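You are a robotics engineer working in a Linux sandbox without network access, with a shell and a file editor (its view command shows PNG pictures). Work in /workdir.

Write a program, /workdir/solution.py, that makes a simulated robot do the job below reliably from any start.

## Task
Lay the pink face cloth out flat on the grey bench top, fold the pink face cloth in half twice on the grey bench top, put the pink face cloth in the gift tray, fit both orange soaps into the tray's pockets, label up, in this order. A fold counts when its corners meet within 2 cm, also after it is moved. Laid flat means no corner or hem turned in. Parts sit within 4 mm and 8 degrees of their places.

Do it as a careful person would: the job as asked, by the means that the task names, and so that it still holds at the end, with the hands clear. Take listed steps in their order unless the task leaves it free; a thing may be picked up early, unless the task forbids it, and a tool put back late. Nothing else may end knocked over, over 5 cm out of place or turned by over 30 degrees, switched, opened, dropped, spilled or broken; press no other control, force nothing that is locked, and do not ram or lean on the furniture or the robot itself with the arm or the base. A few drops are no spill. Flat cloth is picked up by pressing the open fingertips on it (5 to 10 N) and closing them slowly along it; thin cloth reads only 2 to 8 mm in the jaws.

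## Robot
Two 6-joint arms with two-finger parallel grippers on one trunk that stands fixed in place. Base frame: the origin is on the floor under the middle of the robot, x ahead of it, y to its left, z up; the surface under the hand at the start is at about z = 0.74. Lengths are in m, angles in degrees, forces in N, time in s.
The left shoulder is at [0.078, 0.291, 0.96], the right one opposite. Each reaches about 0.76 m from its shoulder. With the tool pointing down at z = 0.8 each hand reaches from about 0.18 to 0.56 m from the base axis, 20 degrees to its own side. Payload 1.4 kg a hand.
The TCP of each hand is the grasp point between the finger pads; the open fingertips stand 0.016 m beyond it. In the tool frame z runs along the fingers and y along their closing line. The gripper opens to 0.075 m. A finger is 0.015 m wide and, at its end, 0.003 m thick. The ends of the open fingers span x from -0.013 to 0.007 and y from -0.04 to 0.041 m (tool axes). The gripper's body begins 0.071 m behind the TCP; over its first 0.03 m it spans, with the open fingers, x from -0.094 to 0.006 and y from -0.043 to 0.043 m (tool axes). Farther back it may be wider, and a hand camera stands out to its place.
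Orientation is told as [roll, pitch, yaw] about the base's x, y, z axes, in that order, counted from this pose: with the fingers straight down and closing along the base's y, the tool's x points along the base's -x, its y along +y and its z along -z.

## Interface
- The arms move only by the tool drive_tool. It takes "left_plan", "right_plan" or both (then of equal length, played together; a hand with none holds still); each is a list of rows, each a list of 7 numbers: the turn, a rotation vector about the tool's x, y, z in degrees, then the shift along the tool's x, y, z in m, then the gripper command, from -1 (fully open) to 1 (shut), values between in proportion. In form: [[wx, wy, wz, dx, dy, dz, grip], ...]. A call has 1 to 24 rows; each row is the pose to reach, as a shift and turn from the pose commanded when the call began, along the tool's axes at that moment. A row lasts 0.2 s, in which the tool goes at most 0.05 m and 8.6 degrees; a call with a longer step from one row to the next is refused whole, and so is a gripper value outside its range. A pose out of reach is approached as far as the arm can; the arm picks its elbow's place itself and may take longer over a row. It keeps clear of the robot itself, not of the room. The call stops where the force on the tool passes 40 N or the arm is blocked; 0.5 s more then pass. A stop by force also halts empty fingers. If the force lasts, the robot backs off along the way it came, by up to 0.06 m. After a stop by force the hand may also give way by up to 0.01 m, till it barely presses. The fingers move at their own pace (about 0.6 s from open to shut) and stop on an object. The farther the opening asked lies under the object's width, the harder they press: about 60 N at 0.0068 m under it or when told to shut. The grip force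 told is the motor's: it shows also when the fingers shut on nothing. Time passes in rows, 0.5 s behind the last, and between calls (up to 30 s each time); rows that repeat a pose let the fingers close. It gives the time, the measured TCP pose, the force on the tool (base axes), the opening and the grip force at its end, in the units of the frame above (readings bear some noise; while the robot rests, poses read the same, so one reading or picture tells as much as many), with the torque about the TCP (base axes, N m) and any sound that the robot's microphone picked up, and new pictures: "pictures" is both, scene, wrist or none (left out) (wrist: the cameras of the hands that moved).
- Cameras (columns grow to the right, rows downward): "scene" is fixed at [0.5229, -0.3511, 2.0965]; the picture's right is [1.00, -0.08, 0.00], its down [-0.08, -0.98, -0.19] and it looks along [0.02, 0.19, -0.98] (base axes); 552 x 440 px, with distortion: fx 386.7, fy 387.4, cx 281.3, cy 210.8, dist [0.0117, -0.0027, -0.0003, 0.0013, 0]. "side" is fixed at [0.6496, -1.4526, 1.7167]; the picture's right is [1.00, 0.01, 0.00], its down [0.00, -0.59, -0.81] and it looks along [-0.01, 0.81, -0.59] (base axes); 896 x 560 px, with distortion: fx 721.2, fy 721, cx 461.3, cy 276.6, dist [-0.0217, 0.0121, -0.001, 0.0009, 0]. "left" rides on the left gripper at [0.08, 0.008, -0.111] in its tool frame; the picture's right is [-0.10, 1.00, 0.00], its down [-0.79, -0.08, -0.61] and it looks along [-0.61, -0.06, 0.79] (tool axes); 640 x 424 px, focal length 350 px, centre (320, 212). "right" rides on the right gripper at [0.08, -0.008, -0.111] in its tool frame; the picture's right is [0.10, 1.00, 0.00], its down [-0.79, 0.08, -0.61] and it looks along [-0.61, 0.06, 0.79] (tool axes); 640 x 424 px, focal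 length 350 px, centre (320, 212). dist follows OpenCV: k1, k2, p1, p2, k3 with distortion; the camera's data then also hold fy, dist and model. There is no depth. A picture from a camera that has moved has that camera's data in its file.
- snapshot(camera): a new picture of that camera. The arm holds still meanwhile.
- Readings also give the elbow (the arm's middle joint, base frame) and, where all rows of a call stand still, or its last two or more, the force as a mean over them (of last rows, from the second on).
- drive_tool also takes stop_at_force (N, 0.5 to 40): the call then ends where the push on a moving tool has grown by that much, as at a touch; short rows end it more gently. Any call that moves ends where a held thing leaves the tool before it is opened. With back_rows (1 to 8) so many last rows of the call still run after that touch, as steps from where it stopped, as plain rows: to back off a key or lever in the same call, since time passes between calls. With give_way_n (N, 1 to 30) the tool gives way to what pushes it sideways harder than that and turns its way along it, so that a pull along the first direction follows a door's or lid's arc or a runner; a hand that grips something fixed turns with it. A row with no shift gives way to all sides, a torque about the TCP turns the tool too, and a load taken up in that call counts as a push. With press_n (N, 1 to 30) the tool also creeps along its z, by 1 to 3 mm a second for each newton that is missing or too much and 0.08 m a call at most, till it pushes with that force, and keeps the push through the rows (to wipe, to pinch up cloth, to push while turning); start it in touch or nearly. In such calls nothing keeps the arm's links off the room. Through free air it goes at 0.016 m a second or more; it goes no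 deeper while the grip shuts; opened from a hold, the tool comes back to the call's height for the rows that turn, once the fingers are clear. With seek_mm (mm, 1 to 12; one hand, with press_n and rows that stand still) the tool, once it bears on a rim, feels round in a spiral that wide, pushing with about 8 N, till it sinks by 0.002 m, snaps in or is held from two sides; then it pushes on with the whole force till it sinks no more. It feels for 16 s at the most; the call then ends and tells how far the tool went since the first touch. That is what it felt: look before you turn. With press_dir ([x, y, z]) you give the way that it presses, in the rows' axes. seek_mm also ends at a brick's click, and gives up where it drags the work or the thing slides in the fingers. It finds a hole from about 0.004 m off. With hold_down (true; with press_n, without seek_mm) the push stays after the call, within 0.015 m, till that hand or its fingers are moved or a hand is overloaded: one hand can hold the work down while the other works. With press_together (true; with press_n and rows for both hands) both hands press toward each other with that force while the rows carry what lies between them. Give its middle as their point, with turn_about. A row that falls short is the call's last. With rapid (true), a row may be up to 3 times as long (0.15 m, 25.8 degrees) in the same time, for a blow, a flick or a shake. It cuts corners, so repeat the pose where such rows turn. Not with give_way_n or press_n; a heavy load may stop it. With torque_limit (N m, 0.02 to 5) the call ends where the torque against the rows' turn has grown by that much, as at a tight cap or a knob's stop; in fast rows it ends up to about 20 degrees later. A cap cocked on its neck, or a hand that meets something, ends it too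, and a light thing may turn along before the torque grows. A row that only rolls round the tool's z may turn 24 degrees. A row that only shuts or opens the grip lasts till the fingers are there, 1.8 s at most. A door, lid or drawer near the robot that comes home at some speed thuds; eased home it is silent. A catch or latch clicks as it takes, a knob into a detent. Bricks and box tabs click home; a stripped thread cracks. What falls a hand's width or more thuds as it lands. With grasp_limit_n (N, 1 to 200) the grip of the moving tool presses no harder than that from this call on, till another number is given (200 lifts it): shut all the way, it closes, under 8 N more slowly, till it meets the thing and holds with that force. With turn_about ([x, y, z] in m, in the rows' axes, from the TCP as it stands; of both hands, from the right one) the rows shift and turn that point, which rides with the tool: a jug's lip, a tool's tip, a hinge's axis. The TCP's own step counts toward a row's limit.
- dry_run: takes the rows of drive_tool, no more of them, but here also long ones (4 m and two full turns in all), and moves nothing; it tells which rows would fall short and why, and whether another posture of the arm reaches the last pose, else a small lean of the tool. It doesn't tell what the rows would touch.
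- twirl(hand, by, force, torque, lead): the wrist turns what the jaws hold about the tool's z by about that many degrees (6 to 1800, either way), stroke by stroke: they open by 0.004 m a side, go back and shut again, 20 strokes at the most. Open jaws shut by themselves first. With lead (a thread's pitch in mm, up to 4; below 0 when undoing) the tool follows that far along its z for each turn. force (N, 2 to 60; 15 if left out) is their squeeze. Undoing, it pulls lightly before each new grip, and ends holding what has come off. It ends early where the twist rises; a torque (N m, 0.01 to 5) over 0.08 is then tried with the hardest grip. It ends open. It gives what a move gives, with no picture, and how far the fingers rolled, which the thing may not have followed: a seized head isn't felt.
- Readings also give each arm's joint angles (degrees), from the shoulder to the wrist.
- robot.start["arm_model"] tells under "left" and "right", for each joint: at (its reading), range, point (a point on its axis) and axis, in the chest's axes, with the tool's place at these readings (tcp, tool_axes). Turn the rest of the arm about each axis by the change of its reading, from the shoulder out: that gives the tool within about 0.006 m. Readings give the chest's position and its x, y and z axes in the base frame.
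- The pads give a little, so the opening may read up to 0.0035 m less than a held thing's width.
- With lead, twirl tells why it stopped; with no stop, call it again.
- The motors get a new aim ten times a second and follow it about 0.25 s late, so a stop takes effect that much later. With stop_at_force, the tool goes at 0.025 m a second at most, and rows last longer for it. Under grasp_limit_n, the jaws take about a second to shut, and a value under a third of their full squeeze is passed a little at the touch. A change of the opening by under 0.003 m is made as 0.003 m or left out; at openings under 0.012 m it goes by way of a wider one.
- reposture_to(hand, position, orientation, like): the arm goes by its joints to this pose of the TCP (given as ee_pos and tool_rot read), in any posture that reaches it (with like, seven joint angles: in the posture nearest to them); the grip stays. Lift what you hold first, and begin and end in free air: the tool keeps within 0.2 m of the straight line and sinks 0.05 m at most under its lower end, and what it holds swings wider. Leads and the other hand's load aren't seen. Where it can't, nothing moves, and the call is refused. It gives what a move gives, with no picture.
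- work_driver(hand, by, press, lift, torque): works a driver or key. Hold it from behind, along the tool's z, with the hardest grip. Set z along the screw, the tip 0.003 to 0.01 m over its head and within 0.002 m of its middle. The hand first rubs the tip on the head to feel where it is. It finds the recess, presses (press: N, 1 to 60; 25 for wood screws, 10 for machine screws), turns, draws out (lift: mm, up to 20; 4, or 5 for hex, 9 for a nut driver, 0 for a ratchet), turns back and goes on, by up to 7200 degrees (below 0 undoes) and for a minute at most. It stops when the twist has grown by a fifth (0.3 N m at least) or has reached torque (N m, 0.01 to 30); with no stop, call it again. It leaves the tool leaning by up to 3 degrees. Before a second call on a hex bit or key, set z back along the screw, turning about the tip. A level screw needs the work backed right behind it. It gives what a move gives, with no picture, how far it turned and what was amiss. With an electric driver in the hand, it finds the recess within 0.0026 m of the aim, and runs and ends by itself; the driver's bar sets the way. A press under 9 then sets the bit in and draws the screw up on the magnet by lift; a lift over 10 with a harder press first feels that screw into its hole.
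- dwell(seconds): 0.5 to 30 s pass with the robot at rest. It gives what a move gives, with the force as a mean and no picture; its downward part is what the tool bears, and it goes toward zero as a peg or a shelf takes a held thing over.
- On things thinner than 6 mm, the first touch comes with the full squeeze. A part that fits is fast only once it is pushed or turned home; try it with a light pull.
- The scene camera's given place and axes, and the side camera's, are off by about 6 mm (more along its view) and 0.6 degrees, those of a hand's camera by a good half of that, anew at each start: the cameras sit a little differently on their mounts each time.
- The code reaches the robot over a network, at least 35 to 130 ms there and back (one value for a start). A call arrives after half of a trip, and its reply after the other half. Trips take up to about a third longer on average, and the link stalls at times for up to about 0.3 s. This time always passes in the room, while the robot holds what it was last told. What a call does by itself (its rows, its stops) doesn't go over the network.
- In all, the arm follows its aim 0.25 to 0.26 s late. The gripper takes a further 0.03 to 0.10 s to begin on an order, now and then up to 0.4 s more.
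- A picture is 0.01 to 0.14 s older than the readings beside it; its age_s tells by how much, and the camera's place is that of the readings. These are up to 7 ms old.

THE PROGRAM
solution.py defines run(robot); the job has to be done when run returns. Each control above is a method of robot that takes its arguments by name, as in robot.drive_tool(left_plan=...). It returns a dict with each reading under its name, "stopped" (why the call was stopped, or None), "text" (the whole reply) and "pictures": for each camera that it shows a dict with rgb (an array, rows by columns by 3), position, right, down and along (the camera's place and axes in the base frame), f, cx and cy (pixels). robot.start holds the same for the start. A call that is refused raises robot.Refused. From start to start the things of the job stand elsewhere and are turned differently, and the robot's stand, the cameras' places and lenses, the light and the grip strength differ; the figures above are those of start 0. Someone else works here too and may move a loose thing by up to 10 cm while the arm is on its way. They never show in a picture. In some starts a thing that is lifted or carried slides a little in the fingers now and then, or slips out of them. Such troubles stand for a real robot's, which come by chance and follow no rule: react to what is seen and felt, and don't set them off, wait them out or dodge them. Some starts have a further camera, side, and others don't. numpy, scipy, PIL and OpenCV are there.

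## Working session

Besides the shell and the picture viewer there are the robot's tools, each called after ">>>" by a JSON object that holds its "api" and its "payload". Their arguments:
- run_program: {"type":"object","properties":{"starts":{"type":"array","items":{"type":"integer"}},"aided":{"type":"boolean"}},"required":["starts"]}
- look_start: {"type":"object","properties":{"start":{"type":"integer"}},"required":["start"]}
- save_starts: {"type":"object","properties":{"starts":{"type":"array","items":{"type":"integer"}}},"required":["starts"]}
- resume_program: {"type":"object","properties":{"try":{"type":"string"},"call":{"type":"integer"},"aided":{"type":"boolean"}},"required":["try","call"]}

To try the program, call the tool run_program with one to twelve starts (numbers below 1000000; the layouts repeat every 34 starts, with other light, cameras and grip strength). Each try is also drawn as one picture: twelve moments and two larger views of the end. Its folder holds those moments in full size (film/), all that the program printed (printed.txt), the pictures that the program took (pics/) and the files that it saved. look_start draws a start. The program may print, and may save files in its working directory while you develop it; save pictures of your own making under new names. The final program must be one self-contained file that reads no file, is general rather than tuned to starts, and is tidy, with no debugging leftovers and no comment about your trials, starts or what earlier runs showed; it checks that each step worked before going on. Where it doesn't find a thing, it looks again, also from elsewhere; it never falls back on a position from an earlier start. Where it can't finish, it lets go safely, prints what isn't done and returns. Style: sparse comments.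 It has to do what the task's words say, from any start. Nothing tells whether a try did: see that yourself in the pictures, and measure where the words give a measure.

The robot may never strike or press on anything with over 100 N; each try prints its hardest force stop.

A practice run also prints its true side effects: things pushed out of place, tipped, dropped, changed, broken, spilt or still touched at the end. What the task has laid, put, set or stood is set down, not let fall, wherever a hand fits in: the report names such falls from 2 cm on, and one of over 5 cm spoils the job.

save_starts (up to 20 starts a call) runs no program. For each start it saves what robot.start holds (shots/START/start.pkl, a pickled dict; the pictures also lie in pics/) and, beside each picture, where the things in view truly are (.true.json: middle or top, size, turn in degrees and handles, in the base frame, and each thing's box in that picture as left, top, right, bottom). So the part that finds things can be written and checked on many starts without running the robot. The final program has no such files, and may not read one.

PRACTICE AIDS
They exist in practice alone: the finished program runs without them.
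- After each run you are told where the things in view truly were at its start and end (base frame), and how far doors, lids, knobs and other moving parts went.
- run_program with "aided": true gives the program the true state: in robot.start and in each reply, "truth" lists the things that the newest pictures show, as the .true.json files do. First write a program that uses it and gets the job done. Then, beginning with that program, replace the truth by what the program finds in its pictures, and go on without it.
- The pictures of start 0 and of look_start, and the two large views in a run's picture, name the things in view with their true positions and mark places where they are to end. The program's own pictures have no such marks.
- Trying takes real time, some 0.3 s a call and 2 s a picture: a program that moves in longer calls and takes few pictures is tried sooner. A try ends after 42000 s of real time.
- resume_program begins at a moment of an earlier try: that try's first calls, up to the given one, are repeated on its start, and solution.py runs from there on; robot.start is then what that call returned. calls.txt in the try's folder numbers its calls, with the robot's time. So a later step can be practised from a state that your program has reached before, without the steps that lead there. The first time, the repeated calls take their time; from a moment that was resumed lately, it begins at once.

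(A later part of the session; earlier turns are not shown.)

```bash
cd /workdir && cat src/d_things.py src/f_soap.py; cat fake.py; cat sm2.sh
```

```text
# ---------------------------------------------------------------- the tray and the soaps

# The tray's frame lies at the middle of its rim, x toward the pockets; a soap's at its centre, x lengthwise.
TRAY = np.array([0.134, 0.103, 0.032])
WALL, DIVIDER = 0.006, 0.069
BED, HALF_BED = np.array([-0.031, 0, -0.027]), 0.097
POCKETS = np.array([[0.1, 0.0462, -0.003], [0.1, -0.0462, -0.003]])
LIP, POCKET_DEPTH = np.array([0.022, 0.0277, 0]), 0.008
SOAP, ROUND, BAND = np.array([0.026, 0.02, 0.01]), 0.0018, 0.0143
CUBE = np.array([[x, y, z] for x in (1, -1) for y in (1, -1) for z in (1, -1)])
BRIGHT, WARM, WOODEN = np.array([[0.4, 0.4, 0.4], [1, 0, -1], [1, 1, -1]])


def level_pose(xy, z, yaw):
    return np.array([xy[0], xy[1], z]), rz(math.radians(yaw))


def points_of(pose, points):
    return pose[0] + np.asarray(points, float) @ pose[1].T


def within(frame, pose):
    """A pose as told in another's frame."""
    return frame[1].T @ (pose[0] - frame[0]), frame[1].T @ pose[1]


def carried(frame, pose):
    return frame[0] + frame[1] @ pose[0], frame[1] @ pose[1]


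def tray_edges():
    """Edges as (start, end, the way across them, the colour that is lost on crossing)."""
    x, y = TRAY[:2] - WALL / 2
    bars = [((-x, y, 0), (x, y, 0)), ((x, y, 0), (x, -y, 0)), ((x, -y, 0), (-x, -y, 0)),
            ((-x, -y, 0), (-x, y, 0)), ((DIVIDER, y, 0), (DIVIDER, -y, 0))]
    edges = []
    for a, b in np.array(bars):
        run = unit(b - a) * WALL
        for out in (np.cross(run, UP), np.cross(UP, run)):
            edges.append((a + run + out / 2, b - run + out / 2, out, WOODEN))
    for pocket, side in itertools.product(POCKETS, ((1, 0, 0), (-1, 0, 0), (0, 1, 0), (0, -1, 0))):
        middle, run = pocket + side * LIP, 0.9 * np.cross(side, UP) * LIP
        edges.append((middle - run, middle + run, -np.array(side), BRIGHT))
    return edges


def soap_edges(eye):
    """The edges of a soap that are seen from `eye`, a point in its frame."""
    x, y, z = np.eye(3)
    core, edges = SOAP - ROUND, []
    faces = [s * axis for axis in (z, y, x) for s in (1, -1)]
    shown = [face @ eye > abs(face) @ SOAP + 0.05 * norm(eye) for face in faces]
    for i, face in enumerate(faces):
        for j, other in enumerate(faces):
            if not shown[i] or face @ other or shown[j] and i > 0:
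                continue
            run, axis = np.cross(face, other), (face + other) * core
            out = unit(face + other) if shown[j] else unit(np.cross(run, eye - axis))
            middle, end = axis + ROUND * out * np.sign(out @ (face + other)), abs(run) @ core
            spans = [(-end, -BAND - 0.001), (BAND + 0.001, end)] if run @ x else [(-end, end)]
            if shown[j]:
                spans = [(0.002 - BAND, BAND - 0.002)] if run @ x else spans
            edges += [(middle + a * run, middle + b * run, other, BRIGHT if shown[j] else WARM) for a, b in spans]
        if shown[i] and not face @ x:
            run = np.cross(face, x) * core
            edges += [(face * SOAP + s * BAND * x - run, face * SOAP + s * BAND * x + run, -s * x, WARM)
                      for s in (1, -1)]
    return edges


def fit_edges(view, edges, pose, doubt, step, blurs):
    """Pull a pose, known to `doubt` (shifts, turns), onto the picture's edges: (share of them found, pose)."""
    rows = [(a + f * (b - a), unit(b - a), unit(out), colour) for a, b, out, colour in edges
            for f in np.linspace(0, 1, int(norm(b - a) / step) + 2)]
    points, tangents, outs, colours = map(np.array, zip(*rows))
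    image = cv2.GaussianBlur(view.rgb / view.grey.astype(np.float32), (0, 0), 0.7)
    prior = np.diag(1 / np.r_[doubt[:3], np.radians(doubt[3:])] ** 2)
    x = np.zeros(6)

    def moved(x):
        return pose[0] + x[:3], turn_of(x[3:]) @ pose[1]

    def project(x, offset=0):
        return view.pixels(points_of(moved(x), points + offset))

    def drops(at, normal, offsets):
        uv = (at[:, None] + offsets[:, None] * normal[:, None]).astype(np.float32)
        gap = (1.2 * normal[:, None]).astype(np.float32)
        before, after = (cv2.remap(image, uv + s * gap, None, cv2.INTER_LINEAR) for s in (-1, 1))
        seen = np.minimum(*(cv2.remap(view.seen, uv + 2 * s * gap, None, cv2.INTER_NEAREST) for s in (-1, 1)))
        return np.maximum(((before - after) * colours[:, None]).sum(-1), 0) * seen, seen

    for blur in blurs:
        at = project(x)
        normal = (project(x, 1e-3 * tangents) - at)[:, ::-1] * [1, -1]
        normal *= np.sign((normal * (project(x, 1e-3 * outs) - at)).sum(1, keepdims=True))
        normal /= np.linalg.norm(normal, axis=1, keepdims=True) + 1e-9
        offsets = np.arange(-2 * blur - 1, 2 * blur + 1.1, 0.5)
        pull = drops(at, normal, offsets)[0] ** 3 * np.exp(-0.5 * (offsets / blur) ** 2)
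        shift = pull @ offsets / (pull.sum(1) + 1e-9)
        weight = np.minimum(np.cbrt(pull.max(1)) / 0.15, 1) ** 2 / (blur ** 2 + 2 * shift ** 2) / 4
        J = np.stack([((project(x + d) - at) * normal).sum(1) / 1e-4 for d in 1e-4 * np.eye(6)], 1)
        x += np.linalg.solve(J.T * weight @ J + prior, J.T @ (weight * shift) * 1.3 - prior @ x)
    drop, seen = drops(project(x), normal, np.zeros(1))
    return float(np.minimum(drop / 0.12, 1).sum() / max(seen.sum(), 0.25 * len(seen))), moved(x)


def fit_tray(view, pose, doubt, blurs=(8, 6, 5, 4, 3, 3, 2, 2, 1.5, 1.5, 1.5)):
    return fit_edges(view, tray_edges(), pose, doubt, 0.003, blurs)


def fit_soap(view, pose, doubt, blurs=(8, 6, 5, 4, 3, 3, 2, 2)):
    for stage in (blurs, (2, 1.5, 1.5, 1.5)):
        edges = soap_edges(pose[1].T @ (view.at - pose[0]))
        if not edges:
            return 0.0, pose
        score, pose = fit_edges(view, edges, pose, doubt, 0.0012, stage)
    return score, pose


def best_of(fits):
    return max(fits, key=lambda fit: fit[0])


def rough_tray(view, low, high, yaws):
    """The place and yaw, but for a half turn, at which the tray's outline best fits the wood in view."""
    patch = Patch(view, low, high, 0.004, BENCH + 0.02)
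    wood, (a, b) = (2 * patch.wood() - 1) * patch.seen * (1 - patch.pink()), TRAY[:2]
    margin = [(s * (a + 0.02), 0, 0.015, b) for s in (1, -1)] + [(0, s * (b + 0.02), a, 0.015) for s in (1, -1)]
    scores = np.array([patch.mean_over(wood, yaw, (0, 0, a, b)) - 0.5 * patch.mean_over(wood, yaw, *margin)
                       for yaw in yaws])
    k, row, column = np.unravel_index(scores.argmax(), scores.shape)
    DBG['rough'] = round(float(scores.max()), 2)  #DEV
    return (patch.xy[row, column], yaws[k]) if scores.max() > 0.2 else None


def find_tray(view):
    """The tray's pose in a fixed camera's picture, or None."""
    rough = rough_tray(view, (0.05, -0.85), (1.0, 0.75), np.arange(0, 180, 5))
    if rough is None:
        return None
    score, pose = best_of(fit_tray(view, level_pose(rough[0], BENCH + TRAY[2], rough[1] + flip),
                                   (0.02, 0.02, 0.005, 0.3, 0.3, 5), (4, 3, 3, 2, 2, 1.5, 1.5))
                          for flip in (0, 180))
    DBG['tray'] = DBG['rough'], score  #DEV
    return pose if score > 0.35 else None


def sight_tray(view, guess):
    """The tray's full pose in a hand camera's picture, or None."""
    doubt = (0.02, 0.02, 0.012, 4, 4, 5)
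    fits = [fit_tray(view, guess, doubt)]
    if fits[0][0] < 0.85:
        rough = rough_tray(view, guess[0][:2] - 0.3, guess[0][:2] + 0.3,
                           bearing(guess[1][:, 0]) + np.arange(-30, 31, 5))
        for dx, dy in [(0, 0), (1, 0), (-1, 0), (0, 1), (0, -1), (1, 1), (1, -1), (-1, 1), (-1, -1)] if rough else []:
            start = level_pose(rough[0] + 0.011 * np.array([dx, dy]), BENCH + TRAY[2], rough[1])
            fits.append(fit_tray(view, start, doubt, (14, 12, 10, 8, 8, 6, 6, 5, 4, 3, 3, 2, 2, 1.5, 1.5)))
    score, pose = best_of(fits)
    DBG['tray'] = [round(f[0], 2) for f in fits]  #DEV
    return pose if score > 0.62 else None


def sight_soap(view, guess, spread=0.008):
    """The full pose of a soap that lies about at `guess`, or None."""
    doubt = (0.01, 0.01, 0.008, 4, 4, 10)
    offsets = [(0, 0, 0), (1, 0, 0), (-1, 0, 0), (0, 1, 0), (0, -1, 0), (0, 0, 1), (0, 0, -1)]
    fits = [fit_soap(view, (guess[0] + spread * np.array(offset), guess[1]), doubt) for offset in offsets]
    score, pose = best_of(fits)
    DBG['soap'] = [round(f[0], 2) for f in fits]  #DEV
    return pose if score > 0.6 else None


def find_soaps(view, low=(0.1, -0.7), high=(0.78, 0.6), z=BENCH + 0.014):
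    """Rough poses of the soaps that lie label up, the clearest first."""
    patch = Patch(view, low, high, 0.002, z + SOAP[2])
    orange = ramp(patch.red + patch.yellow, 0, 0.9) * patch.seen
    green = ramp(patch.red, 0, -0.4) * (patch.yellow > -0.02) * patch.seen
    middle, half, yaws, scores = (SOAP[0] + BAND) / 2, (SOAP[0] - BAND) / 2, np.arange(0, 180, 10), []
    for yaw in yaws:
        ends = np.minimum(*(patch.mean_over(orange, yaw, (s * middle, 0, half, SOAP[1])) for s in (1, -1)))
        band = patch.mean_over(orange, yaw, (0, 0, BAND - 0.003, SOAP[1]))
        stripe = np.maximum(*(patch.mean_over(green, yaw, (0, s * 0.015, 0.012, 0.005)) for s in (1, -1)))
        scores.append(np.maximum(ends - band, 0) * (0.25 + ramp(stripe, 0.02, 0.3)))
    scores = np.array(scores)
    best, found = scores.max(0), []
    while best.max() > max(0.08, 0.25 * scores.max()) and len(found) < 2:
        spot = np.unravel_index(best.argmax(), best.shape)
        DBG.setdefault('soaps', []).append(round(float(best.max()), 2))  #DEV
        found.append(level_pose(patch.xy[spot], z, yaws[scores[:, spot[0], spot[1]].argmax()]))
        best[np.linalg.norm(patch.xy - patch.xy[spot], axis=2) < 0.055] = 0
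    DBG.setdefault('soaps', []).append(round(float(best.max()), 2))  #DEV
    return found


DBG = {}  #DEV

# ---------------------------------------------------------------- the soaps

def seat_of(tray, pocket, flip=0, lift=0.0):
    """The pose of a soap in a pocket, or `lift` above that."""
    return carried(tray, (POCKETS[pocket] + UP * (SOAP[2] - POCKET_DEPTH + lift), rz(math.radians(90 + flip))))


def hand_for(soap, held):
    """The hand's pose that puts a soap, `held` so in its frame, at a pose."""
    R = soap[1] @ held[1].T
    return soap[0] - R @ held[0], R


def misfit(soap, tray, pocket):
    """How a soap lies off its seat: the shift in the tray's axes, the yaw and the tilt."""
    p, R = within(seat_of(tray, pocket), soap)
    return p, wrap(bearing(R[:, 0]), 180), math.degrees(math.acos(min(R[2, 2], 1)))


class Soaps:
    def __init__(self, rig):
        self.rig = rig
        self.seated = set()

    def is_placed(self, soap, tray):
        return any(norm(misfit(soap, tray, k)[0][:2]) < 0.04 for k in self.seated)

    def survey(self):
        tray = self.rig.search(find_tray, 'the tray')
        soaps = self.rig.search(lambda view: [s for s in find_soaps(view) if not self.is_placed(s, tray)], 'a soap')
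        log('SURVEY', NOW[0], tray[0], round(bearing(tray[1][:, 0])), [s[0] for s in soaps], DBG); DBG.clear()  #DEV
        return tray, soaps

    def plan(self, soap, tray):
        """Hand, hold, pocket and flip with which the hand reaches both the soap and its seat."""
        def strain(hand, p, R):
            out = np.r_[unit(p[:2] - base_of(hand)[:2]), 0]
            if not reaches(hand, p, R):
                return math.inf
            return 5 * sum(not reaches(hand, p + k * out + z * UP, R)
                           for k, z in ((-0.01, -0.01), (-0.025, 0), (0.015, 0.02), (0.03, 0.04)))

        plans = []
        for hand, yaw, pitch in itertools.product(HANDS, (90, -90, 0, 180), range(-36, 41, 4)):
            R = tool(yaw, pitch)
            held = within((-TIP * R[:, 2] + 0.009 * abs(R[2, 0]) * UP, R), (np.zeros(3), np.eye(3)))
            cost = 0.6 * abs(pitch) + 6 * (yaw % 180 == 0) + strain(hand, *hand_for(soap, held))
            for pocket, flip in itertools.product({0, 1} - self.seated, (0, 180)) if cost < math.inf else ():
                plans.append((cost + strain(hand, *hand_for(seat_of(tray, pocket, flip), held)),
                              hand, held, pocket, flip))
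        plans = [p for p in plans if p[0] < math.inf]
        return min(plans, key=lambda p: p[0])[1:] if plans else None

    def reach(self, hand, soap, held, lift=0.0):
        p, R = hand_for(soap, held)
        end = tips(p, R)
        return leaning(hand, end[:2], end[2] - BENCH + lift, R)

    def bring(self, hand, pose, step=0.012, within=0.001):
        """Go to a pose with care and take a picture there."""
        done = self.rig.move({hand: [(*pose, None)]}, step=step, hold=1)
        self.rig.settle([hand], within, 3)
        self.rig.stay([hand], pictures='wrist')
        dev_show(self.rig, hand, 'bring')  #DEV
        return done

    def look_for(self, hand, soap, tray):
        """The soap nearest to where one is expected, as the hand's camera sees it, or None."""
        view, xy = self.rig.hand_view(hand), soap[0][:2]
        rough = sorted(find_soaps(view, xy - 0.17, xy + 0.17, soap[0][2]), key=lambda s: norm(s[0] - soap[0]))
        for guess in rough + [soap]:
            found = sight_soap(view, guess)
            log('  soap', guess[0], DBG, None if found is None else dev_pose(found)); DBG.clear()  #DEV
            if found is not None and not self.is_placed(found, tray):
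                flip = 180 * (found[1][:, 0] @ soap[1][:, 0] < 0)
                return found[0], found[1] @ rz(math.radians(flip))
        return None

    def take(self, hand, soap, held, tray):
        """Grip a soap and lift it; returns how it then lies in the hand and where it lay, or None."""
        rig = self.rig
        size = 2 * abs(held[1][1]) @ SOAP
        rig.travel({hand: self.reach(hand, soap, held, 0.11)}, size + 0.018,
                   then={hand: [(*self.reach(hand, soap, held, 0.075), None)]}, hold=1, pictures='wrist')
        for look in range(4):
            seen = self.look_for(hand, soap, tray)
            if seen is None:
                return None
            soap, moved = seen, norm(seen[0] - soap[0])
            if look and moved < 0.008:
                break
            self.bring(hand, self.reach(hand, soap, held, 0.06 if moved > 0.06 else 0.026), 0.02, 0.002)
        self.bring(hand, self.reach(hand, soap, held), 0.008, 0.002)
        log('  at soap', dev_pose(within(rig.pose(hand), sight_soap(rig.hand_view(hand), soap) or soap)), 'want', dev_pose(held), DBG); DBG.clear()  #DEV
        rig.grip([hand], 0.0, hold=3, grasp_limit_n=20)
        dev_show(rig, hand, 'grip')  #DEV
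        if abs(rig.width(hand) - size) > 0.006:
            return None
        rig.move({hand: [(*self.reach(hand, soap, held, 0.056), None)]}, step=0.014, hold=1, pictures='wrist')
        held = self.in_hand(hand, rig.hand_view(hand), held)
        return held and (held, soap)

    def in_hand(self, hand, view, held):
        """How the soap now lies in the hand; None if it is gone."""
        if self.rig.width(hand) < 0.03:
            return None
        pose = self.rig.pose(hand)
        seen = sight_soap(view, carried(pose, held), 0.005)
        log('  held', None if seen is None else dev_pose(within(pose, seen)), DBG); DBG.clear()  #DEV
        return held if seen is None else within(pose, seen)

    def take_stock(self, hand, held, tray):
        """How the soap lies in the hand and where the tray is, by the last picture; None if either is lost."""
        view = self.rig.hand_view(hand)
        held = self.in_hand(hand, view, held)
        if held is None:
            return None
        view.hide(points_of(carried(self.rig.pose(hand), held), CUBE * (SOAP + 0.001)))
        tray = sight_tray(view, tray)
        log('  tray', None if tray is None else dev_pose(tray), DBG); DBG.clear()  #DEV
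        return tray and (held, tray)

    def set_in(self, hand, held, tray, pocket, flip):
        """Steer the held soap over the pocket by sight and circle it in; returns the tray's pose, or None."""
        rig = self.rig

        def at(xy, height):
            p, R = seat_of(tray, pocket, flip, POCKET_DEPTH + height)
            return self.reach(hand, (p + np.r_[xy, 0], R), held)

        if not rig.travel({hand: at((0, 0), 0.037)}, hold=1, pictures='wrist'):
            return None
        looks, pushes, pushed = 0, 0, False
        while pushes < 6 and looks < 8:
            stock = self.take_stock(hand, held, tray)
            if stock is None:
                return None
            held, tray = stock
            soap = carried(rig.pose(hand), held)
            off, yaw, tilt = misfit(soap, tray, pocket)
            log(f'  MISFIT {off * 1000} {yaw:.1f} {tilt:.1f} | {dev_misfit()}')  #DEV
            bias = 0.002 * bool(pushes) * heading(120 * pushes)
            looks += 1
            if pushed and off[2] < POCKET_DEPTH - 0.0028 and abs(off[:2]).max() < 0.0035:
                rig.grip([hand], rig.width(hand) + 0.009, hold=2)
                rig.move({hand: [(*self.reach(hand, soap, held, 0.035), None)]}, step=0.01, hold=1, pictures='wrist')
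                return tray
            if pushed:
                rig.move({hand: [(*at(bias, 0.012), None)]}, step=0.01)
                looks, pushes, pushed = 0, pushes + 1, False
            elif (off[2] < POCKET_DEPTH + 0.01 and abs(yaw) < 2 + 0.5 * looks
                  and norm(soap[0][:2] - seat_of(tray, pocket)[0][:2] - bias) < 0.001 + 0.0004 * looks):
                radii = np.array([0, 2, 3, 4, 4, 5, 5, 6, 6, 7, 7, 7, 6, 5, 4, 2, 0]) / 1000
                rig.move({hand: [(*at(bias + r * heading(51 * k), -0.003 - 0.0005 * k), None)
                                 for k, r in enumerate(radii)]}, step=0.007, hold=1, pictures='wrist')
                dev_show(rig, hand, 'lower')  #DEV
                looks, pushed = 0, True
                continue
            self.bring(hand, at(bias, 0.02 if norm(off[:2]) > 0.015 else 0.006))
        return None

    def put_back(self, hand, held, soap):
        rig = self.rig
        rig.rise([hand], 0.09)
        rig.travel({hand: self.reach(hand, soap, held, 0.05)})
        rig.move({hand: [(*self.reach(hand, soap, held, -0.002), None)]}, step=0.01, hold=1)
        rig.grip([hand], rig.width(hand) + 0.015, hold=2)

    def is_seated(self, hand, tray, pocket):
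        view = self.rig.hand_view(hand)
        soap, tray = sight_soap(view, seat_of(tray, pocket), 0.004), sight_tray(view, tray)
        if soap is None or tray is None:
            log('  SEATED?', DBG); DBG.clear()  #DEV
            return False
        off, yaw, tilt = misfit(soap, tray, pocket)
        log(f'  SEATED {off * 1000} {yaw:.1f} {tilt:.1f} | {dev_misfit()}', DBG); DBG.clear()  #DEV
        return abs(off[:2]).max() < 0.004 and off[2] < 0.0025 and abs(yaw) < 6 and tilt < 10

    def move_one(self, soap, tray, hand, held, pocket, flip):
        log('PLAN', hand, dev_pose(held), pocket, flip)  #DEV
        taken = self.take(hand, soap, held, tray)
        if taken:
            tray = self.set_in(hand, taken[0], tray, pocket, flip)
            if tray and self.is_seated(hand, tray, pocket):
                self.seated.add(pocket)
            elif self.rig.width(hand) > 0.03 and self.rig.squeeze(hand) > 3:
                self.put_back(hand, *taken)

    def fill(self):
        for _ in range(VAR.get('soap_attempts', 8)):
            tray, soaps = self.survey()
            for soap in soaps:
                plan = self.plan(soap, tray)
                if plan:
                    self.move_one(soap, tray, *plan)
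                    break
            if len(self.seated) == 2:
                return
        raise Failed(f'{2 - len(self.seated)} of the soaps not seated')
# dry check: kinematic robot with a painted flat cloth
import pickle,json,sys,numpy as np,cv2
G={}; exec(open('solution.py').read(),G); globals().update({k:v for k,v in G.items() if not k.startswith('__')})
import os
SEQ=eval(os.environ.get('SEQ','[0,1,2,3,4]'))
class Fake:
    class Refused(Exception): pass
    def __init__(s,n):
        s.start=pickle.load(open(f'shots/{n}/start.pkl','rb')); s.start['truth']=json.load(open(f'shots/{n}/pics/000_scene.true.json'))['things']; s.st=dict(s.start); s.looks=0
        s.polys=[None,[(.54,.28),(.30,.27),(.29,.02),(.46,.04),(.53,.15)],[(.575,.283),(.31,.283),(.31,.018),(.575,.018)],[(.47,.283),(.335,.283),(.335,.018),(.47,.018)],[(.47,.15),(.335,.15),(.335,.018),(.47,.018)]]
        v=View(s.start['pictures']['scene']); v.balance(); o=find_cloth(v); s.polys[0]=o.points; t=find_tray(v); G['find_tray']=lambda view:t
    def paint(s,cam):
        cam=dict(cam); im=np.full(cam['rgb'].shape,150,np.uint8); P=np.array(s.polys[SEQ[min(max(s.looks-1,0),len(SEQ)-1)]]); P=np.vstack([np.linspace(a,b,30) for a,b in zip(P,np.roll(P,-1,0))])
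        cv2.fillPoly(im,[np.clip(View(cam).pixels(np.c_[P,np.full(len(P),0.743)]),-5000,5000).astype(np.int32)],(220,160,162)); cam['rgb']=im; return cam
    def drive_tool(s,**k):
        s.st=dict(s.st); s.st['text']=''; s.st['pictures']={}
        for h in('left','right'):
            if h+'_plan' in k:
                rows=np.array(k[h+'_plan']); assert len(rows)<=24
                assert np.linalg.norm(np.diff(np.vstack([np.zeros(3),rows[:,3:6]]),axis=0),axis=1).max()<=(0.15 if k.get("rapid") else 0.05)
                R=Rot.from_euler('xyz',s.st[h+'_tool_rot'],degrees=True).as_matrix()@DOWN; r=rows[-1]
                p=np.array(s.st[h+'_ee_pos'])+R@r[3:6]; R=R@Rot.from_rotvec(r[:3],degrees=True).as_matrix()
                s.st[h+'_ee_pos']=list(p); s.st[h+'_tool_rot']=list(Rot.from_matrix(R@DOWN).as_euler('xyz',degrees=True))
                s.st[h+'_width']=max(float(os.environ.get("W",0.008)),(1-r[6])/2*SPAN); s.st[h+'_finger_force']=50*(r[6]>0.9)
                if k.get('pictures'):
                    g=SIGN[h]; A=np.array([[-0.10*g,1,0],[-.79,-.08*g,-.61],[-.61,-.06*g,.79]])@R.T
                    s.st['pictures'][h]=s.paint(dict(s.start['pictures'][h],position=p+R@[0.08,0.008*g,-0.111],right=A[0],down=A[1],along=A[2]))
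        s.st['time_s']+=0.2*len(rows)+0.6
        return s.st
    def reposture_to(s,hand,position,orientation):
        s.st=dict(s.st); s.st[hand+'_ee_pos']=position; s.st[hand+'_tool_rot']=orientation; return s.st
    def dry_run(s,**k):
        assert all(len(v)<=24 for v in k.values()); return dict(text='every row is in reach')
    def snapshot(s,camera):
        s.looks+=camera=='scene'; return dict(truth=s.start['truth'],text='',pictures={camera:s.paint(s.start['pictures'][camera])})
for n in map(int,sys.argv[1:]):
    f=Fake(n); G['run'](f); print(n,f.st['time_s'])
r=$1; shift
for n in "$@"; do echo == $n $(grep -h "^LOOK\|^PULL\|^LAY\|^NOTE doubled\|^FOLD" runs/${r}_start$n/log.txt | sed 's/LOOK t=\([0-9]*\).*area=\([0-9.]*\).*/\2/; s/PULL.*/P/; s/LAY \(.\).*/L\1/; s/NOTE doubled/d/; s/FOLD/F/' | tr '\n' ' '); grep -h "^ST \(fold\|stow\|held$X\)\|^STOW\|^BED\|  |\|None\|Failed\|^NOTE [tc]\|^SLIDE\|pinch .* r .*w=0.0\(0[7-9]\|1\)" runs/${r}_start$n/log.txt | sed 's/np.float64//g; s/p=.*rot=/rot=/; s/ A \[[^]]*\]//; s/ D \[[^]]*\]//; s/, /,/g; s/ area.*overhang//; s/tray \[.*//' | tr -d "'" | cut -c1-${W:-120}; done
```

```bash
cd /workdir && ls runs/028_start* -d; ls runs/041_start4; d=$(ls -d runs/028_start* | head -1); ls $d; grep -n "def stow" -A48 $d/solution.py 2>/dev/null | head -90; W=170 X="\|down\|mid\|over\|pinned" sh sm2.sh 041 4 29 2 10 19 5
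```

```text
runs/028_start10
runs/028_start12
runs/028_start19
runs/028_start2
runs/028_start22
runs/028_start26
runs/028_start3
runs/028_start33
runs/028_start4
runs/028_start5
runs/028_start8
runs/028_start9
calls.txt
film.png
log.txt
printed.txt
shots.json
solution.py
calls.txt
film.png
log.txt
printed.txt
shots.json
solution.py
1389:    def stow(self, outline):
1390-        """Take the packet by its open side and draw it down into the tray."""
1391-        log('STOW')  #DEV
1392-        rig, hand = self.rig, 'right'
1393-        quad, u, v = self.frame_of(outline)
1394-        bite = VAR['d3']
1395-        at = quad[2] + VAR['s3'] * unit(quad[1] - quad[2]) + bite * v
1396-        azimuth = bearing(self.tray[0] - base_of(hand)) + 35
1397-
1398-        def landing(tray, at):
1399-            trail, overhang = heading(azimuth + wrap(bearing(tray[1][:, 0]) - azimuth, 90)), quad.mean(0) - at
1400-            return points_of(tray, BED)[:2] - (overhang @ v + VAR['back3']) * trail + (overhang @ u) * left_of(trail), trail
1401-
1402-        end, trail = landing(self.tray, at)
1403-        poses = (at - 0.025 * v, bearing(u), 8), (at, bearing(u), 40), (end, bearing(trail) - 90, VAR['out3'])
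1404-        turns = self.steady(hand, *poses) or self.steady(hand, *poses[:2])
1405-        if not turns:
1406-            raise Failed('the folded cloth is out of reach')
1407-        spot = Spot(at, quad[2] - 0.03 * u, turn_of(math.radians(8) * np.r_[-u, 0]) @ turns[0], v, VAR['step3'])
1408-        leant = turn_of(math.radians(VAR['out3']) * np.r_[u, 0]) @ spot.R
1409-
1410-        def down(tray, stops):
1411-            end, trail = landing(tray, spot.at)
1412-            return ({hand: [(end + x * trail, *rest) for x, *rest in stops]},
1413-                    {hand: rz(math.radians(bearing(trail) - bearing(v))) @ leant})
1414-
1415-        rig.travel({hand: self.paths(*down(self.tray, [(0.02, 0.1)]))[hand][0][:2]}, 0.06, hold=1, pictures='wrist')
1416-        shift = np.r_[self.shift[hand], 0]
1417-        seen = sight_tray(rig.hand_view(hand), (self.tray[0] + shift, self.tray[1]))
1418-        log('  tray', None if seen is None else (seen[0] - self.tray[0] - shift) * 1000); DBG.clear()  #DEV
1419-        if self.pinch(quad, {hand: spot}, bite + 0.018, 4, True, push=VAR['push3']):
1420-            tray = self.tray if seen is None else (seen[0] - np.r_[self.shift[hand], 0], seen[1])
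1421-            rig.stay([hand], pictures='wrist')  #DEV
1422-            dev_gaps('held', u, v)  #DEV
1423-            if (self.carry({hand: [(spot.at + 0.005 * v, 0.05, None, spot.stop(0, 0)[3]), (spot.at + 0.025 * v, 0.1), (spot.at + 0.02 * v, 0.15)]},
1424-                           {hand: leant}, pictures='wrist')
1425-                    and self.carry(*down(tray, [(VAR['down'][0][0], 0.15)]), 0.025, hold=1, pictures='wrist')):
1426-                dev_side(rig)  #DEV
1427-                if self.carry(*down(tray, VAR['down']), 0.014, hold=1, pictures='wrist'):
1428-                    VAR['uv'] = -left_of(trail), trail; dev_gaps('down', *VAR['uv'])  #DEV
1429-                    end, trail = landing(tray, spot.at)
1430-                    pin = Spot(end, None, rz(math.radians(bearing(trail) - bearing(v))) @ spot.R, trail, VAR['unstep3'])
1431-                    pin.trim, width = spot.trim, bite + 0.016
1432-                    self.carry({hand: [pin.stop(0.011, VAR['low3'] + 0.007)[:2] + (None, pin.stop(0.011, 0)[3])]}, None, 0.008, hold=1, pictures='wrist')
1433-                    dev_gaps('low', *VAR['uv']); dev_show(rig, hand, 'low')  #DEV
1434-                    self.unroll({hand: pin}, VAR['low3'], width, lambda w: 0.0, VAR['unpush'])
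1435-        self.let_go([hand], 0.05)
1436-
1437-# ---------------------------------------------------------------- the soaps
== 4 0.49 P 0.74 Le 1.01 F1 0.52 F2 0.26 0.26 0.26 0.27 0.27 0.27
ST fold1 B-A[-10,-5] C-D[-14,-7] z [3,14,16,3] top 21 t=114
ST fold2 B[-4,9] C[-10,17] D[3,7] max=20 z [3,11,21,23] top 44 t=151
STOW high
  pinch   t=171 r rot=[41. -4.  0.] F=[-5. -6. 15.] w=0.009 ff=52.8
ST held B[0,4] C[9,6] D[8,-5] max=11 z [3,10,23,41] top 44 t=172
NOTE thin 0.0085
ST stow B[-5,3] C[-10,11] D[5,-3] max=21 z [3,7,11,20] top 45 t=183
BED along 248.0 397.0 across -41.0 101.0 0.296 
STOW high
  pinch   t=202 r rot=[41. -6. -2.] F=[-6. -7. 15.] w=0.0092 ff=53.0
ST held B[9,-7] C[6,1] D[9,-11] max=14 z [3,9,15,40] top 46 t=203
NOTE thin 0.009
ST stow B[-4,-2] C[-10,5] D[8,-7] max=22 z [3,8,11,21] top 45 t=214
BED along 257.0 413.0 across -53.0 96.0 0.303 
STOW high
  pinch   t=233 r rot=[ 42. -12.  -3.] F=[-5. -6. 14.] w=0.0107 ff=52.8
ST held B[7,-10] C[5,-2] D[6,-12] max=14 z [4,12,18,45] top 48 t=234
ST over B[10,-12] C[7,-4] D[11,-16] max=20 z [141,146,153,179] top 179 t=240
ST mid B[7,-9] C[5,-1] D[9,-14] max=16 z [48,53,61,87] top 87 t=243
ST down B[5,-5] C[3,2] D[11,-9] max=14 z [14,22,31,57] top 57 t=245
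ST pinned B[-14,1] C[-24,9] D[-13,-5] max=25 z [8,8,9,22] top 45 t=248
ST stow B[-18,3] C[-26,13] D[-16,-3] max=29 z [8,8,8,21] top 44 t=254
BED along -40.0 104.0 across -66.0 78.0 0.006 
STOW arc
  pinch   t=276 r rot=[40.  0. 10.] F=[-0. -3. 14.] w=0.0088 ff=52.7
ST held B[-3,5] C[-5,12] D[-15,2] max=15 z [10,10,14,39] top 44 t=277
NOTE thin 0.0085
ST stow B[-18,3] C[-28,14] D[-19,-3] max=31 z [8,8,8,22] top 45 t=285
BED along -43.0 104.0 across -66.0 79.0 0.007 
STOW low
  pinch   t=307 r rot=[40.  0. 10.] F=[ 5. -5. 15.] w=0.0088 ff=31.1
ST held B[-6,5] C[-8,15] D[-17,6] max=18 z [8,8,14,38] top 43 t=308
NOTE thin 0.0088
ST stow B[-19,6] C[-31,15] D[-22,-2] max=34 z [8,8,8,22] top 44 t=315
BED along -44.0 105.0 across -67.0 78.0 0.007 
== 29 0.41 P 0.76 Le 1.03 F1 0.51 F2 0.27 0.27 0.27 0.27
ST fold1 B-A[4,-8] C-D[-2,-9] z [3,19,19,3] top 24 t=107
ST fold2 B[-8,-6] C[-11,-2] D[7,-4] max=18 z [3,9,18,28] top 42 t=145
STOW arc
  pinch   t=166 r rot=[40. -5. -4.] F=[-5. -7. 15.] w=0.0099 ff=50.1
ST held B[3,-12] C[-2,-10] D[-4,-8] max=12 z [3,11,24,39] top 45 t=166
ST over B[4,-14] C[-1,-9] D[-2,-6] max=15 z [158,165,178,192] top 192 t=174
ST mid B[4,-14] C[-2,-9] D[-4,-8] max=15 z [56,63,76,91] top 91 t=177
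ST down B[4,-14] C[1,-10] D[1,-9] max=15 z [29,36,49,64] top 66 t=179
ST pinned B[-7,-4] C[-29,6] D[-14,2] max=30 z [7,8,39,44] top 45 t=182
ST stow B[-5,-3] C[-31,12] D[-16,5] max=33 z [8,8,21,37] top 44 t=186
BED along -78.0 74.0 across -79.0 74.0 -0.019 
STOW low
  sight right None [-12.   2.] 0.85
  pinch   t=206 r rot=[ 35.  -6. -16.] F=[ 5. -8.  8.] w=0.0084 ff=50.5
ST held B[-12,1] C[-8,17] D[-6,10] max=19 z [8,21,28,35] top 43 t=206
NOTE thin 0.0081
ST stow B[-15,1] C[-25,20] D[-12,9] max=32 z [8,10,19,31] top 43 t=213
BED along -80.0 74.0 across -79.0 75.0 -0.018 
STOW high
  sight right None [-18.   1.] 0.93
  pinch   t=230 r rot=[ 36.  -7. -18.] F=[ 4. -7.  7.] w=0.009 ff=45.6
ST held B[-11,4] C[-13,18] D[-14,17] max=21 z [8,20,22,41] top 42 t=231
NOTE thin 0.0088
ST stow B[-16,4] C[-25,23] D[-13,11] max=34 z [8,10,13,29] top 41 t=238
BED along -80.0 72.0 across -80.0 74.0 -0.017 
== 2 0.37 P 0.76 Lc 0.98 F1 0.51 F2 0.27 0.26 0.25 0.25
ST fold1 B-A[3,-7] C-D[14,-12] z [3,13,12,4] top 25 t=131
ST fold2 B[-7,-4] C[-18,8] D[-5,18] max=22 z [3,8,17,29] top 43 t=171
STOW low
  pinch   t=191 r rot=[ 40.  -9. -13.] F=[-4. -7. 15.] w=0.0102 ff=47.9
ST held B[3,-13] C[3,-7] D[3,8] max=21 z [3,11,18,40] top 42 t=192
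ST over B[14,-31] C[14,-25] D[13,-7] max=34 z [147,155,162,184] top 184 t=198
ST mid B[-3,-14] C[-3,-9] D[-3,6] max=20 z [32,56,64,86] top 86 t=201
ST down B[-7,-12] C[-5,-6] D[-3,10] max=22 z [8,31,39,62] top 62 t=204
ST pinned B[-26,-4] C[-36,1] D[-28,15] max=36 z [8,8,9,23] top 38 t=207
ST stow B[-27,-4] C[-36,2] D[-30,15] max=36 z [8,8,9,23] top 40 t=213
BED along -69.0 83.0 across -81.0 55.0 -0.014 
STOW arc
  pinch   t=231 r rot=[ 38.  -7. -24.] F=[-8. -3. 13.] w=0.0078 ff=21.7
ST held B[-26,-3] C[-38,2] D[-33,6] max=38 z [8,8,8,34] top 41 t=232
NOTE thin 0.0077
ST stow B[-22,0] C[-33,1] D[-28,6] max=33 z [8,8,10,20] top 44 t=240
BED along -62.0 87.0 across -82.0 56.0 -0.01 
STOW high
ST held B[-24,-4] C[-36,5] D[-32,7] max=37 z [8,8,8,33] top 44 t=259
NOTE thin 0.0067
ST stow B[-21,-5] C[-36,1] D[-35,6] max=36 z [8,8,8,18] top 47 t=268
BED along -52.0 87.0 across -83.0 55.0 -0.009 
== 10 0.39 P 0.81 P 0.86 Le 1.01 F1 0.52 F2 0.27 0.27 0.27 0.26 0.26 0.26
ST fold1 B-A[-5,-12] C-D[1,-12] z [3,15,15,3] top 25 t=134
ST fold2 B[-10,4] C[-16,8] D[0,19] max=19 z [3,8,19,33] top 39 t=173
STOW high
  pinch   t=194 r rot=[41.  1. -1.] F=[-5. -6. 15.] w=0.0085 ff=28.4
ST held B[-7,1] C[-11,6] D[-5,17] max=18 z [3,4,12,32] top 44 t=194
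NOTE thin 0.008
ST stow B[-9,-1] C[-17,-1] D[-5,8] max=17 z [3,6,12,27] top 42 t=205
BED along 220.0 367.0 across 93.0 233.0 0.323 
STOW high
  pinch   t=226 r rot=[41. -2. -1.] F=[-5. -6. 15.] w=0.0092 ff=51.0
ST held B[9,-8] C[1,-6] D[4,1] max=12 z [3,11,14,39] top 41 t=227
NOTE thin 0.0088
ST stow B[-8,-1] C[-16,-1] D[-2,4] max=16 z [3,7,12,24] top 40 t=238
BED along 231.0 382.0 across 77.0 221.0 0.321 
STOW high
  pinch   t=260 r rot=[42. -9. -3.] F=[-5. -6. 15.] w=0.0092 ff=51.0
ST held B[3,-6] C[-2,-3] D[7,-3] max=9 z [4,8,9,43] top 43 t=261
ST over B[22,-27] C[15,-22] D[24,-21] max=35 z [140,145,149,182] top 182 t=267
ST mid B[-1,-16] C[-8,-12] D[2,-11] max=16 z [24,57,61,94] top 94 t=270
ST down B[-7,-8] C[-13,-5] D[0,-4] max=14 z [8,29,33,65] top 65 t=273
ST pinned B[-25,-11] C[-37,-10] D[-30,-9] max=39 z [8,8,8,24] top 38 t=276
ST stow B[-25,-10] C[-38,-10] D[-30,-9] max=39 z [8,8,9,24] top 38 t=282
BED along -52.0 89.0 across -80.0 59.0 -0.007 
STOW low
  pinch   t=300 r rot=[ 39.   2. -48.] F=[-13.  -4.  19.] w=0.008 ff=23.2
ST held B[-21,-10] C[-31,-9] D[-22,-15] max=33 z [7,15,12,35] top 38 t=301
NOTE thin 0.0073
ST stow B[-25,-13] C[-41,-16] D[-27,-19] max=44 z [8,8,10,21] top 38 t=309
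BED along -57.0 88.0 across -92.0 59.0 -0.005 
STOW arc
  sight right None [-1.  0.] 0.9
  pinch   t=326 r rot=[ 38.  -1. -45.] F=[-14.  -4.  18.] w=0.0075 ff=29.3
ST held B[-25,-12] C[-38,-8] D[-20,-24] max=38 z [7,8,8,23] top 41 t=327
NOTE thin 0.007
ST stow B[-24,-13] C[-40,-19] D[-14,-25] max=44 z [7,8,10,23] top 41 t=335
BED along -59.0 88.0 across -98.0 58.0 0.001 
== 19 0.37 P 0.88 P 1.01 Le 1.02 F1 0.54 F2 0.53 F2 0.29 0.29 0.28 0.27 0.27 0.27
  | [stopped in row 3 (left hand): the force on the tool passed its limit at 40 N (the readings are from after the stop); the commanded pose is now the measured one]
ST fold1 B-A[-12,-14] C-D[-5,-15] z [3,10,13,3] top 22 t=134
NOTE thin 0.0046
ST fold2 B-A[-14,11] C-D[-11,2] z [3,10,11,3] top 19 t=155
ST fold2 B[-12,12] C[-19,20] D[-8,21] max=28 z [3,10,16,25] top 40 t=194
STOW arc
  pinch   t=214 r rot=[40. -5.  3.] F=[-6. -7. 15.] w=0.0087 ff=44.0
ST held B[-11,13] C[-14,19] D[-2,11] max=24 z [3,8,12,39] top 48 t=215
NOTE thin 0.0079
ST stow B[-13,9] C[-18,9] D[-4,8] max=20 z [3,9,14,23] top 42 t=226
BED along 299.0 468.0 across -24.0 146.0 0.34 
STOW arc
  pinch   t=250 r rot=[ 42. -10.   8.] F=[-6. -7. 14.] w=0.0092 ff=53.4
ST held B[1,6] C[-3,10] D[4,2] max=10 z [3,12,14,41] top 46 t=250
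NOTE thin 0.0087
ST stow B[-9,4] C[-17,6] D[-3,6] max=18 z [3,8,11,25] top 40 t=262
BED along 313.0 487.0 across -33.0 139.0 0.359 
STOW arc
  pinch   t=290 r rot=[ 44. -16.   6.] F=[-6. -7. 15.] w=0.0095 ff=53.7
ST held B[-6,4] C[-8,15] D[-7,3] max=17 z [9,12,7,39] top 48 t=290
ST over B[16,-23] C[11,-11] D[11,-23] max=28 z [129,153,150,185] top 187 t=297
ST mid B[12,-23] C[9,-12] D[9,-23] max=26 z [23,48,44,80] top 82 t=300
ST down B[3,-20] C[-1,-8] D[3,-19] max=20 z [8,23,19,56] top 57 t=302
ST pinned B[-16,-15] C[-34,-2] D[-25,-13] max=34 z [7,11,15,37] top 48 t=305
ST stow B[-15,-16] C[-30,-2] D[-23,-15] max=30 z [7,11,11,31] top 46 t=310
BED along -69.0 80.0 across -87.0 64.0 -0.01 
STOW high
  sight right None [25. 13.] 0.83
  pinch   t=329 r rot=[ 42.   0. -26.] F=[-4. -2. 14.] w=0.01 ff=53.1
ST held B[-13,-16] C[-9,-5] D[-21,-10] max=25 z [7,8,9,32] top 44 t=329
ST over B[-2,-19] C[2,-9] D[-9,-17] max=19 z [134,143,144,168] top 180 t=334
ST mid B[-3,-15] C[1,-5] D[-10,-12] max=16 z [54,63,64,88] top 98 t=338
ST down B[-8,-7] C[-4,3] D[-13,-6] max=14 z [9,23,26,51] top 59 t=340
ST pinned B[-16,-6] C[-32,6] D[-32,-1] max=33 z [8,8,8,23] top 40 t=343
ST stow B[-16,-6] C[-32,6] D[-28,-5] max=33 z [8,8,8,21] top 42 t=348
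BED along -72.0 81.0 across -48.0 93.0 -0.005 
STOW low
  sight right None [21. 11.] 0.89
  pinch   t=366 r rot=[ 44.   1. -18.] F=[-3. -5. 15.] w=0.007 ff=42.4
ST held B[-10,3] C[-17,8] D[-31,-1] max=31 z [7,10,8,41] top 42 t=367
NOTE thin 0.0069
ST stow B[-25,-8] C[-44,4] D[-35,-14] max=44 z [8,8,8,17] top 43 t=374
BED along -74.0 80.0 across -49.0 94.0 -0.004 
== 5 0.41 P 0.81 P 0.82 Le 1.03 F1 0.54 F2 0.28 0.28 0.28 0.28 0.28
ST fold1 B-A[-12,-5] C-D[-25,-9] z [3,13,17,3] top 26 t=137
ST fold2 B[-5,12] C[-10,26] D[9,9] max=28 z [3,12,22,26] top 43 t=176
STOW low
  pinch   t=196 r rot=[41. -4.  4.] F=[-7. -7. 14.] w=0.0084 ff=55.4
ST held B[14,-3] C[6,14] D[11,-3] max=18 z [3,13,35,38] top 44 t=197
NOTE thin 0.0082
ST stow B[-5,7] C[-10,22] D[9,2] max=28 z [3,10,20,22] top 41 t=206
BED along 198.0 358.0 across 68.0 222.0 0.216 
STOW low
  pinch   t=225 r rot=[39. -6.  2.] F=[-7. -7. 14.] w=0.0103 ff=52.5
ST held B[2,11] C[-7,22] D[3,1] max=22 z [4,9,39,40] top 41 t=226
ST over B[2,8] C[-9,22] D[4,1] max=25 z [151,157,187,190] top 190 t=232
ST mid B[2,9] C[-9,21] D[4,0] max=25 z [47,54,85,86] top 86 t=234
ST down B[3,10] C[-4,21] D[8,1] max=23 z [20,27,61,60] top 61 t=237
ST pinned B[-7,10] C[-11,25] D[2,0] max=28 z [8,11,26,25] top 46 t=240
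ST stow B[-7,11] C[-12,25] D[2,1] max=28 z [8,11,25,25] top 46 t=246
BED along -57.0 93.0 across -85.0 67.0 -0.004 
STOW high
  pinch   t=264 r rot=[ 38.  -4. -31.] F=[-11.  -2.  14.] w=0.0088 ff=55.7
ST held B[-6,12] C[-9,18] D[0,-6] max=25 z [12,12,40,39] top 40 t=264
NOTE thin 0.0088
ST stow B[-7,8] C[-12,22] D[0,-4] max=29 z [8,12,25,22] top 44 t=273
BED along -56.0 92.0 across -85.0 67.0 -0.005 
STOW arc
  pinch   t=290 r rot=[ 38.  -4. -30.] F=[-11.  -2.  15.] w=0.009 ff=55.9
ST held B[-4,12] C[-8,13] D[0,-9] max=23 z [12,9,41,39] top 42 t=291
NOTE thin 0.009
ST stow B[-9,9] C[-13,22] D[1,-5] max=30 z [8,12,24,19] top 43 t=299
BED along -58.0 90.0 across -85.0 67.0 -0.006 
```

>>> {"api": "save_starts", "payload": {"starts": [36,38,39,44,53,63]}}

```text
shots/36: start.pkl, pics/000_scene.true.json, pics/000_right.true.json, pics/000_left.true.json, pics/000_side.true.json
shots/38: start.pkl, pics/000_scene.true.json, pics/000_right.true.json, pics/000_left.true.json, pics/000_side.true.json
shots/39: start.pkl, pics/000_scene.true.json, pics/000_right.true.json, pics/000_left.true.json, pics/000_side.true.json
shots/44: start.pkl, pics/000_scene.true.json, pics/000_right.true.json, pics/000_left.true.json, pics/000_side.true.json
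shots/53: start.pkl, pics/000_scene.true.json, pics/000_right.true.json, pics/000_left.true.json, pics/000_side.true.json
shots/63: start.pkl, pics/000_scene.true.json, pics/000_right.true.json, pics/000_left.true.json, pics/000_side.true.json
```

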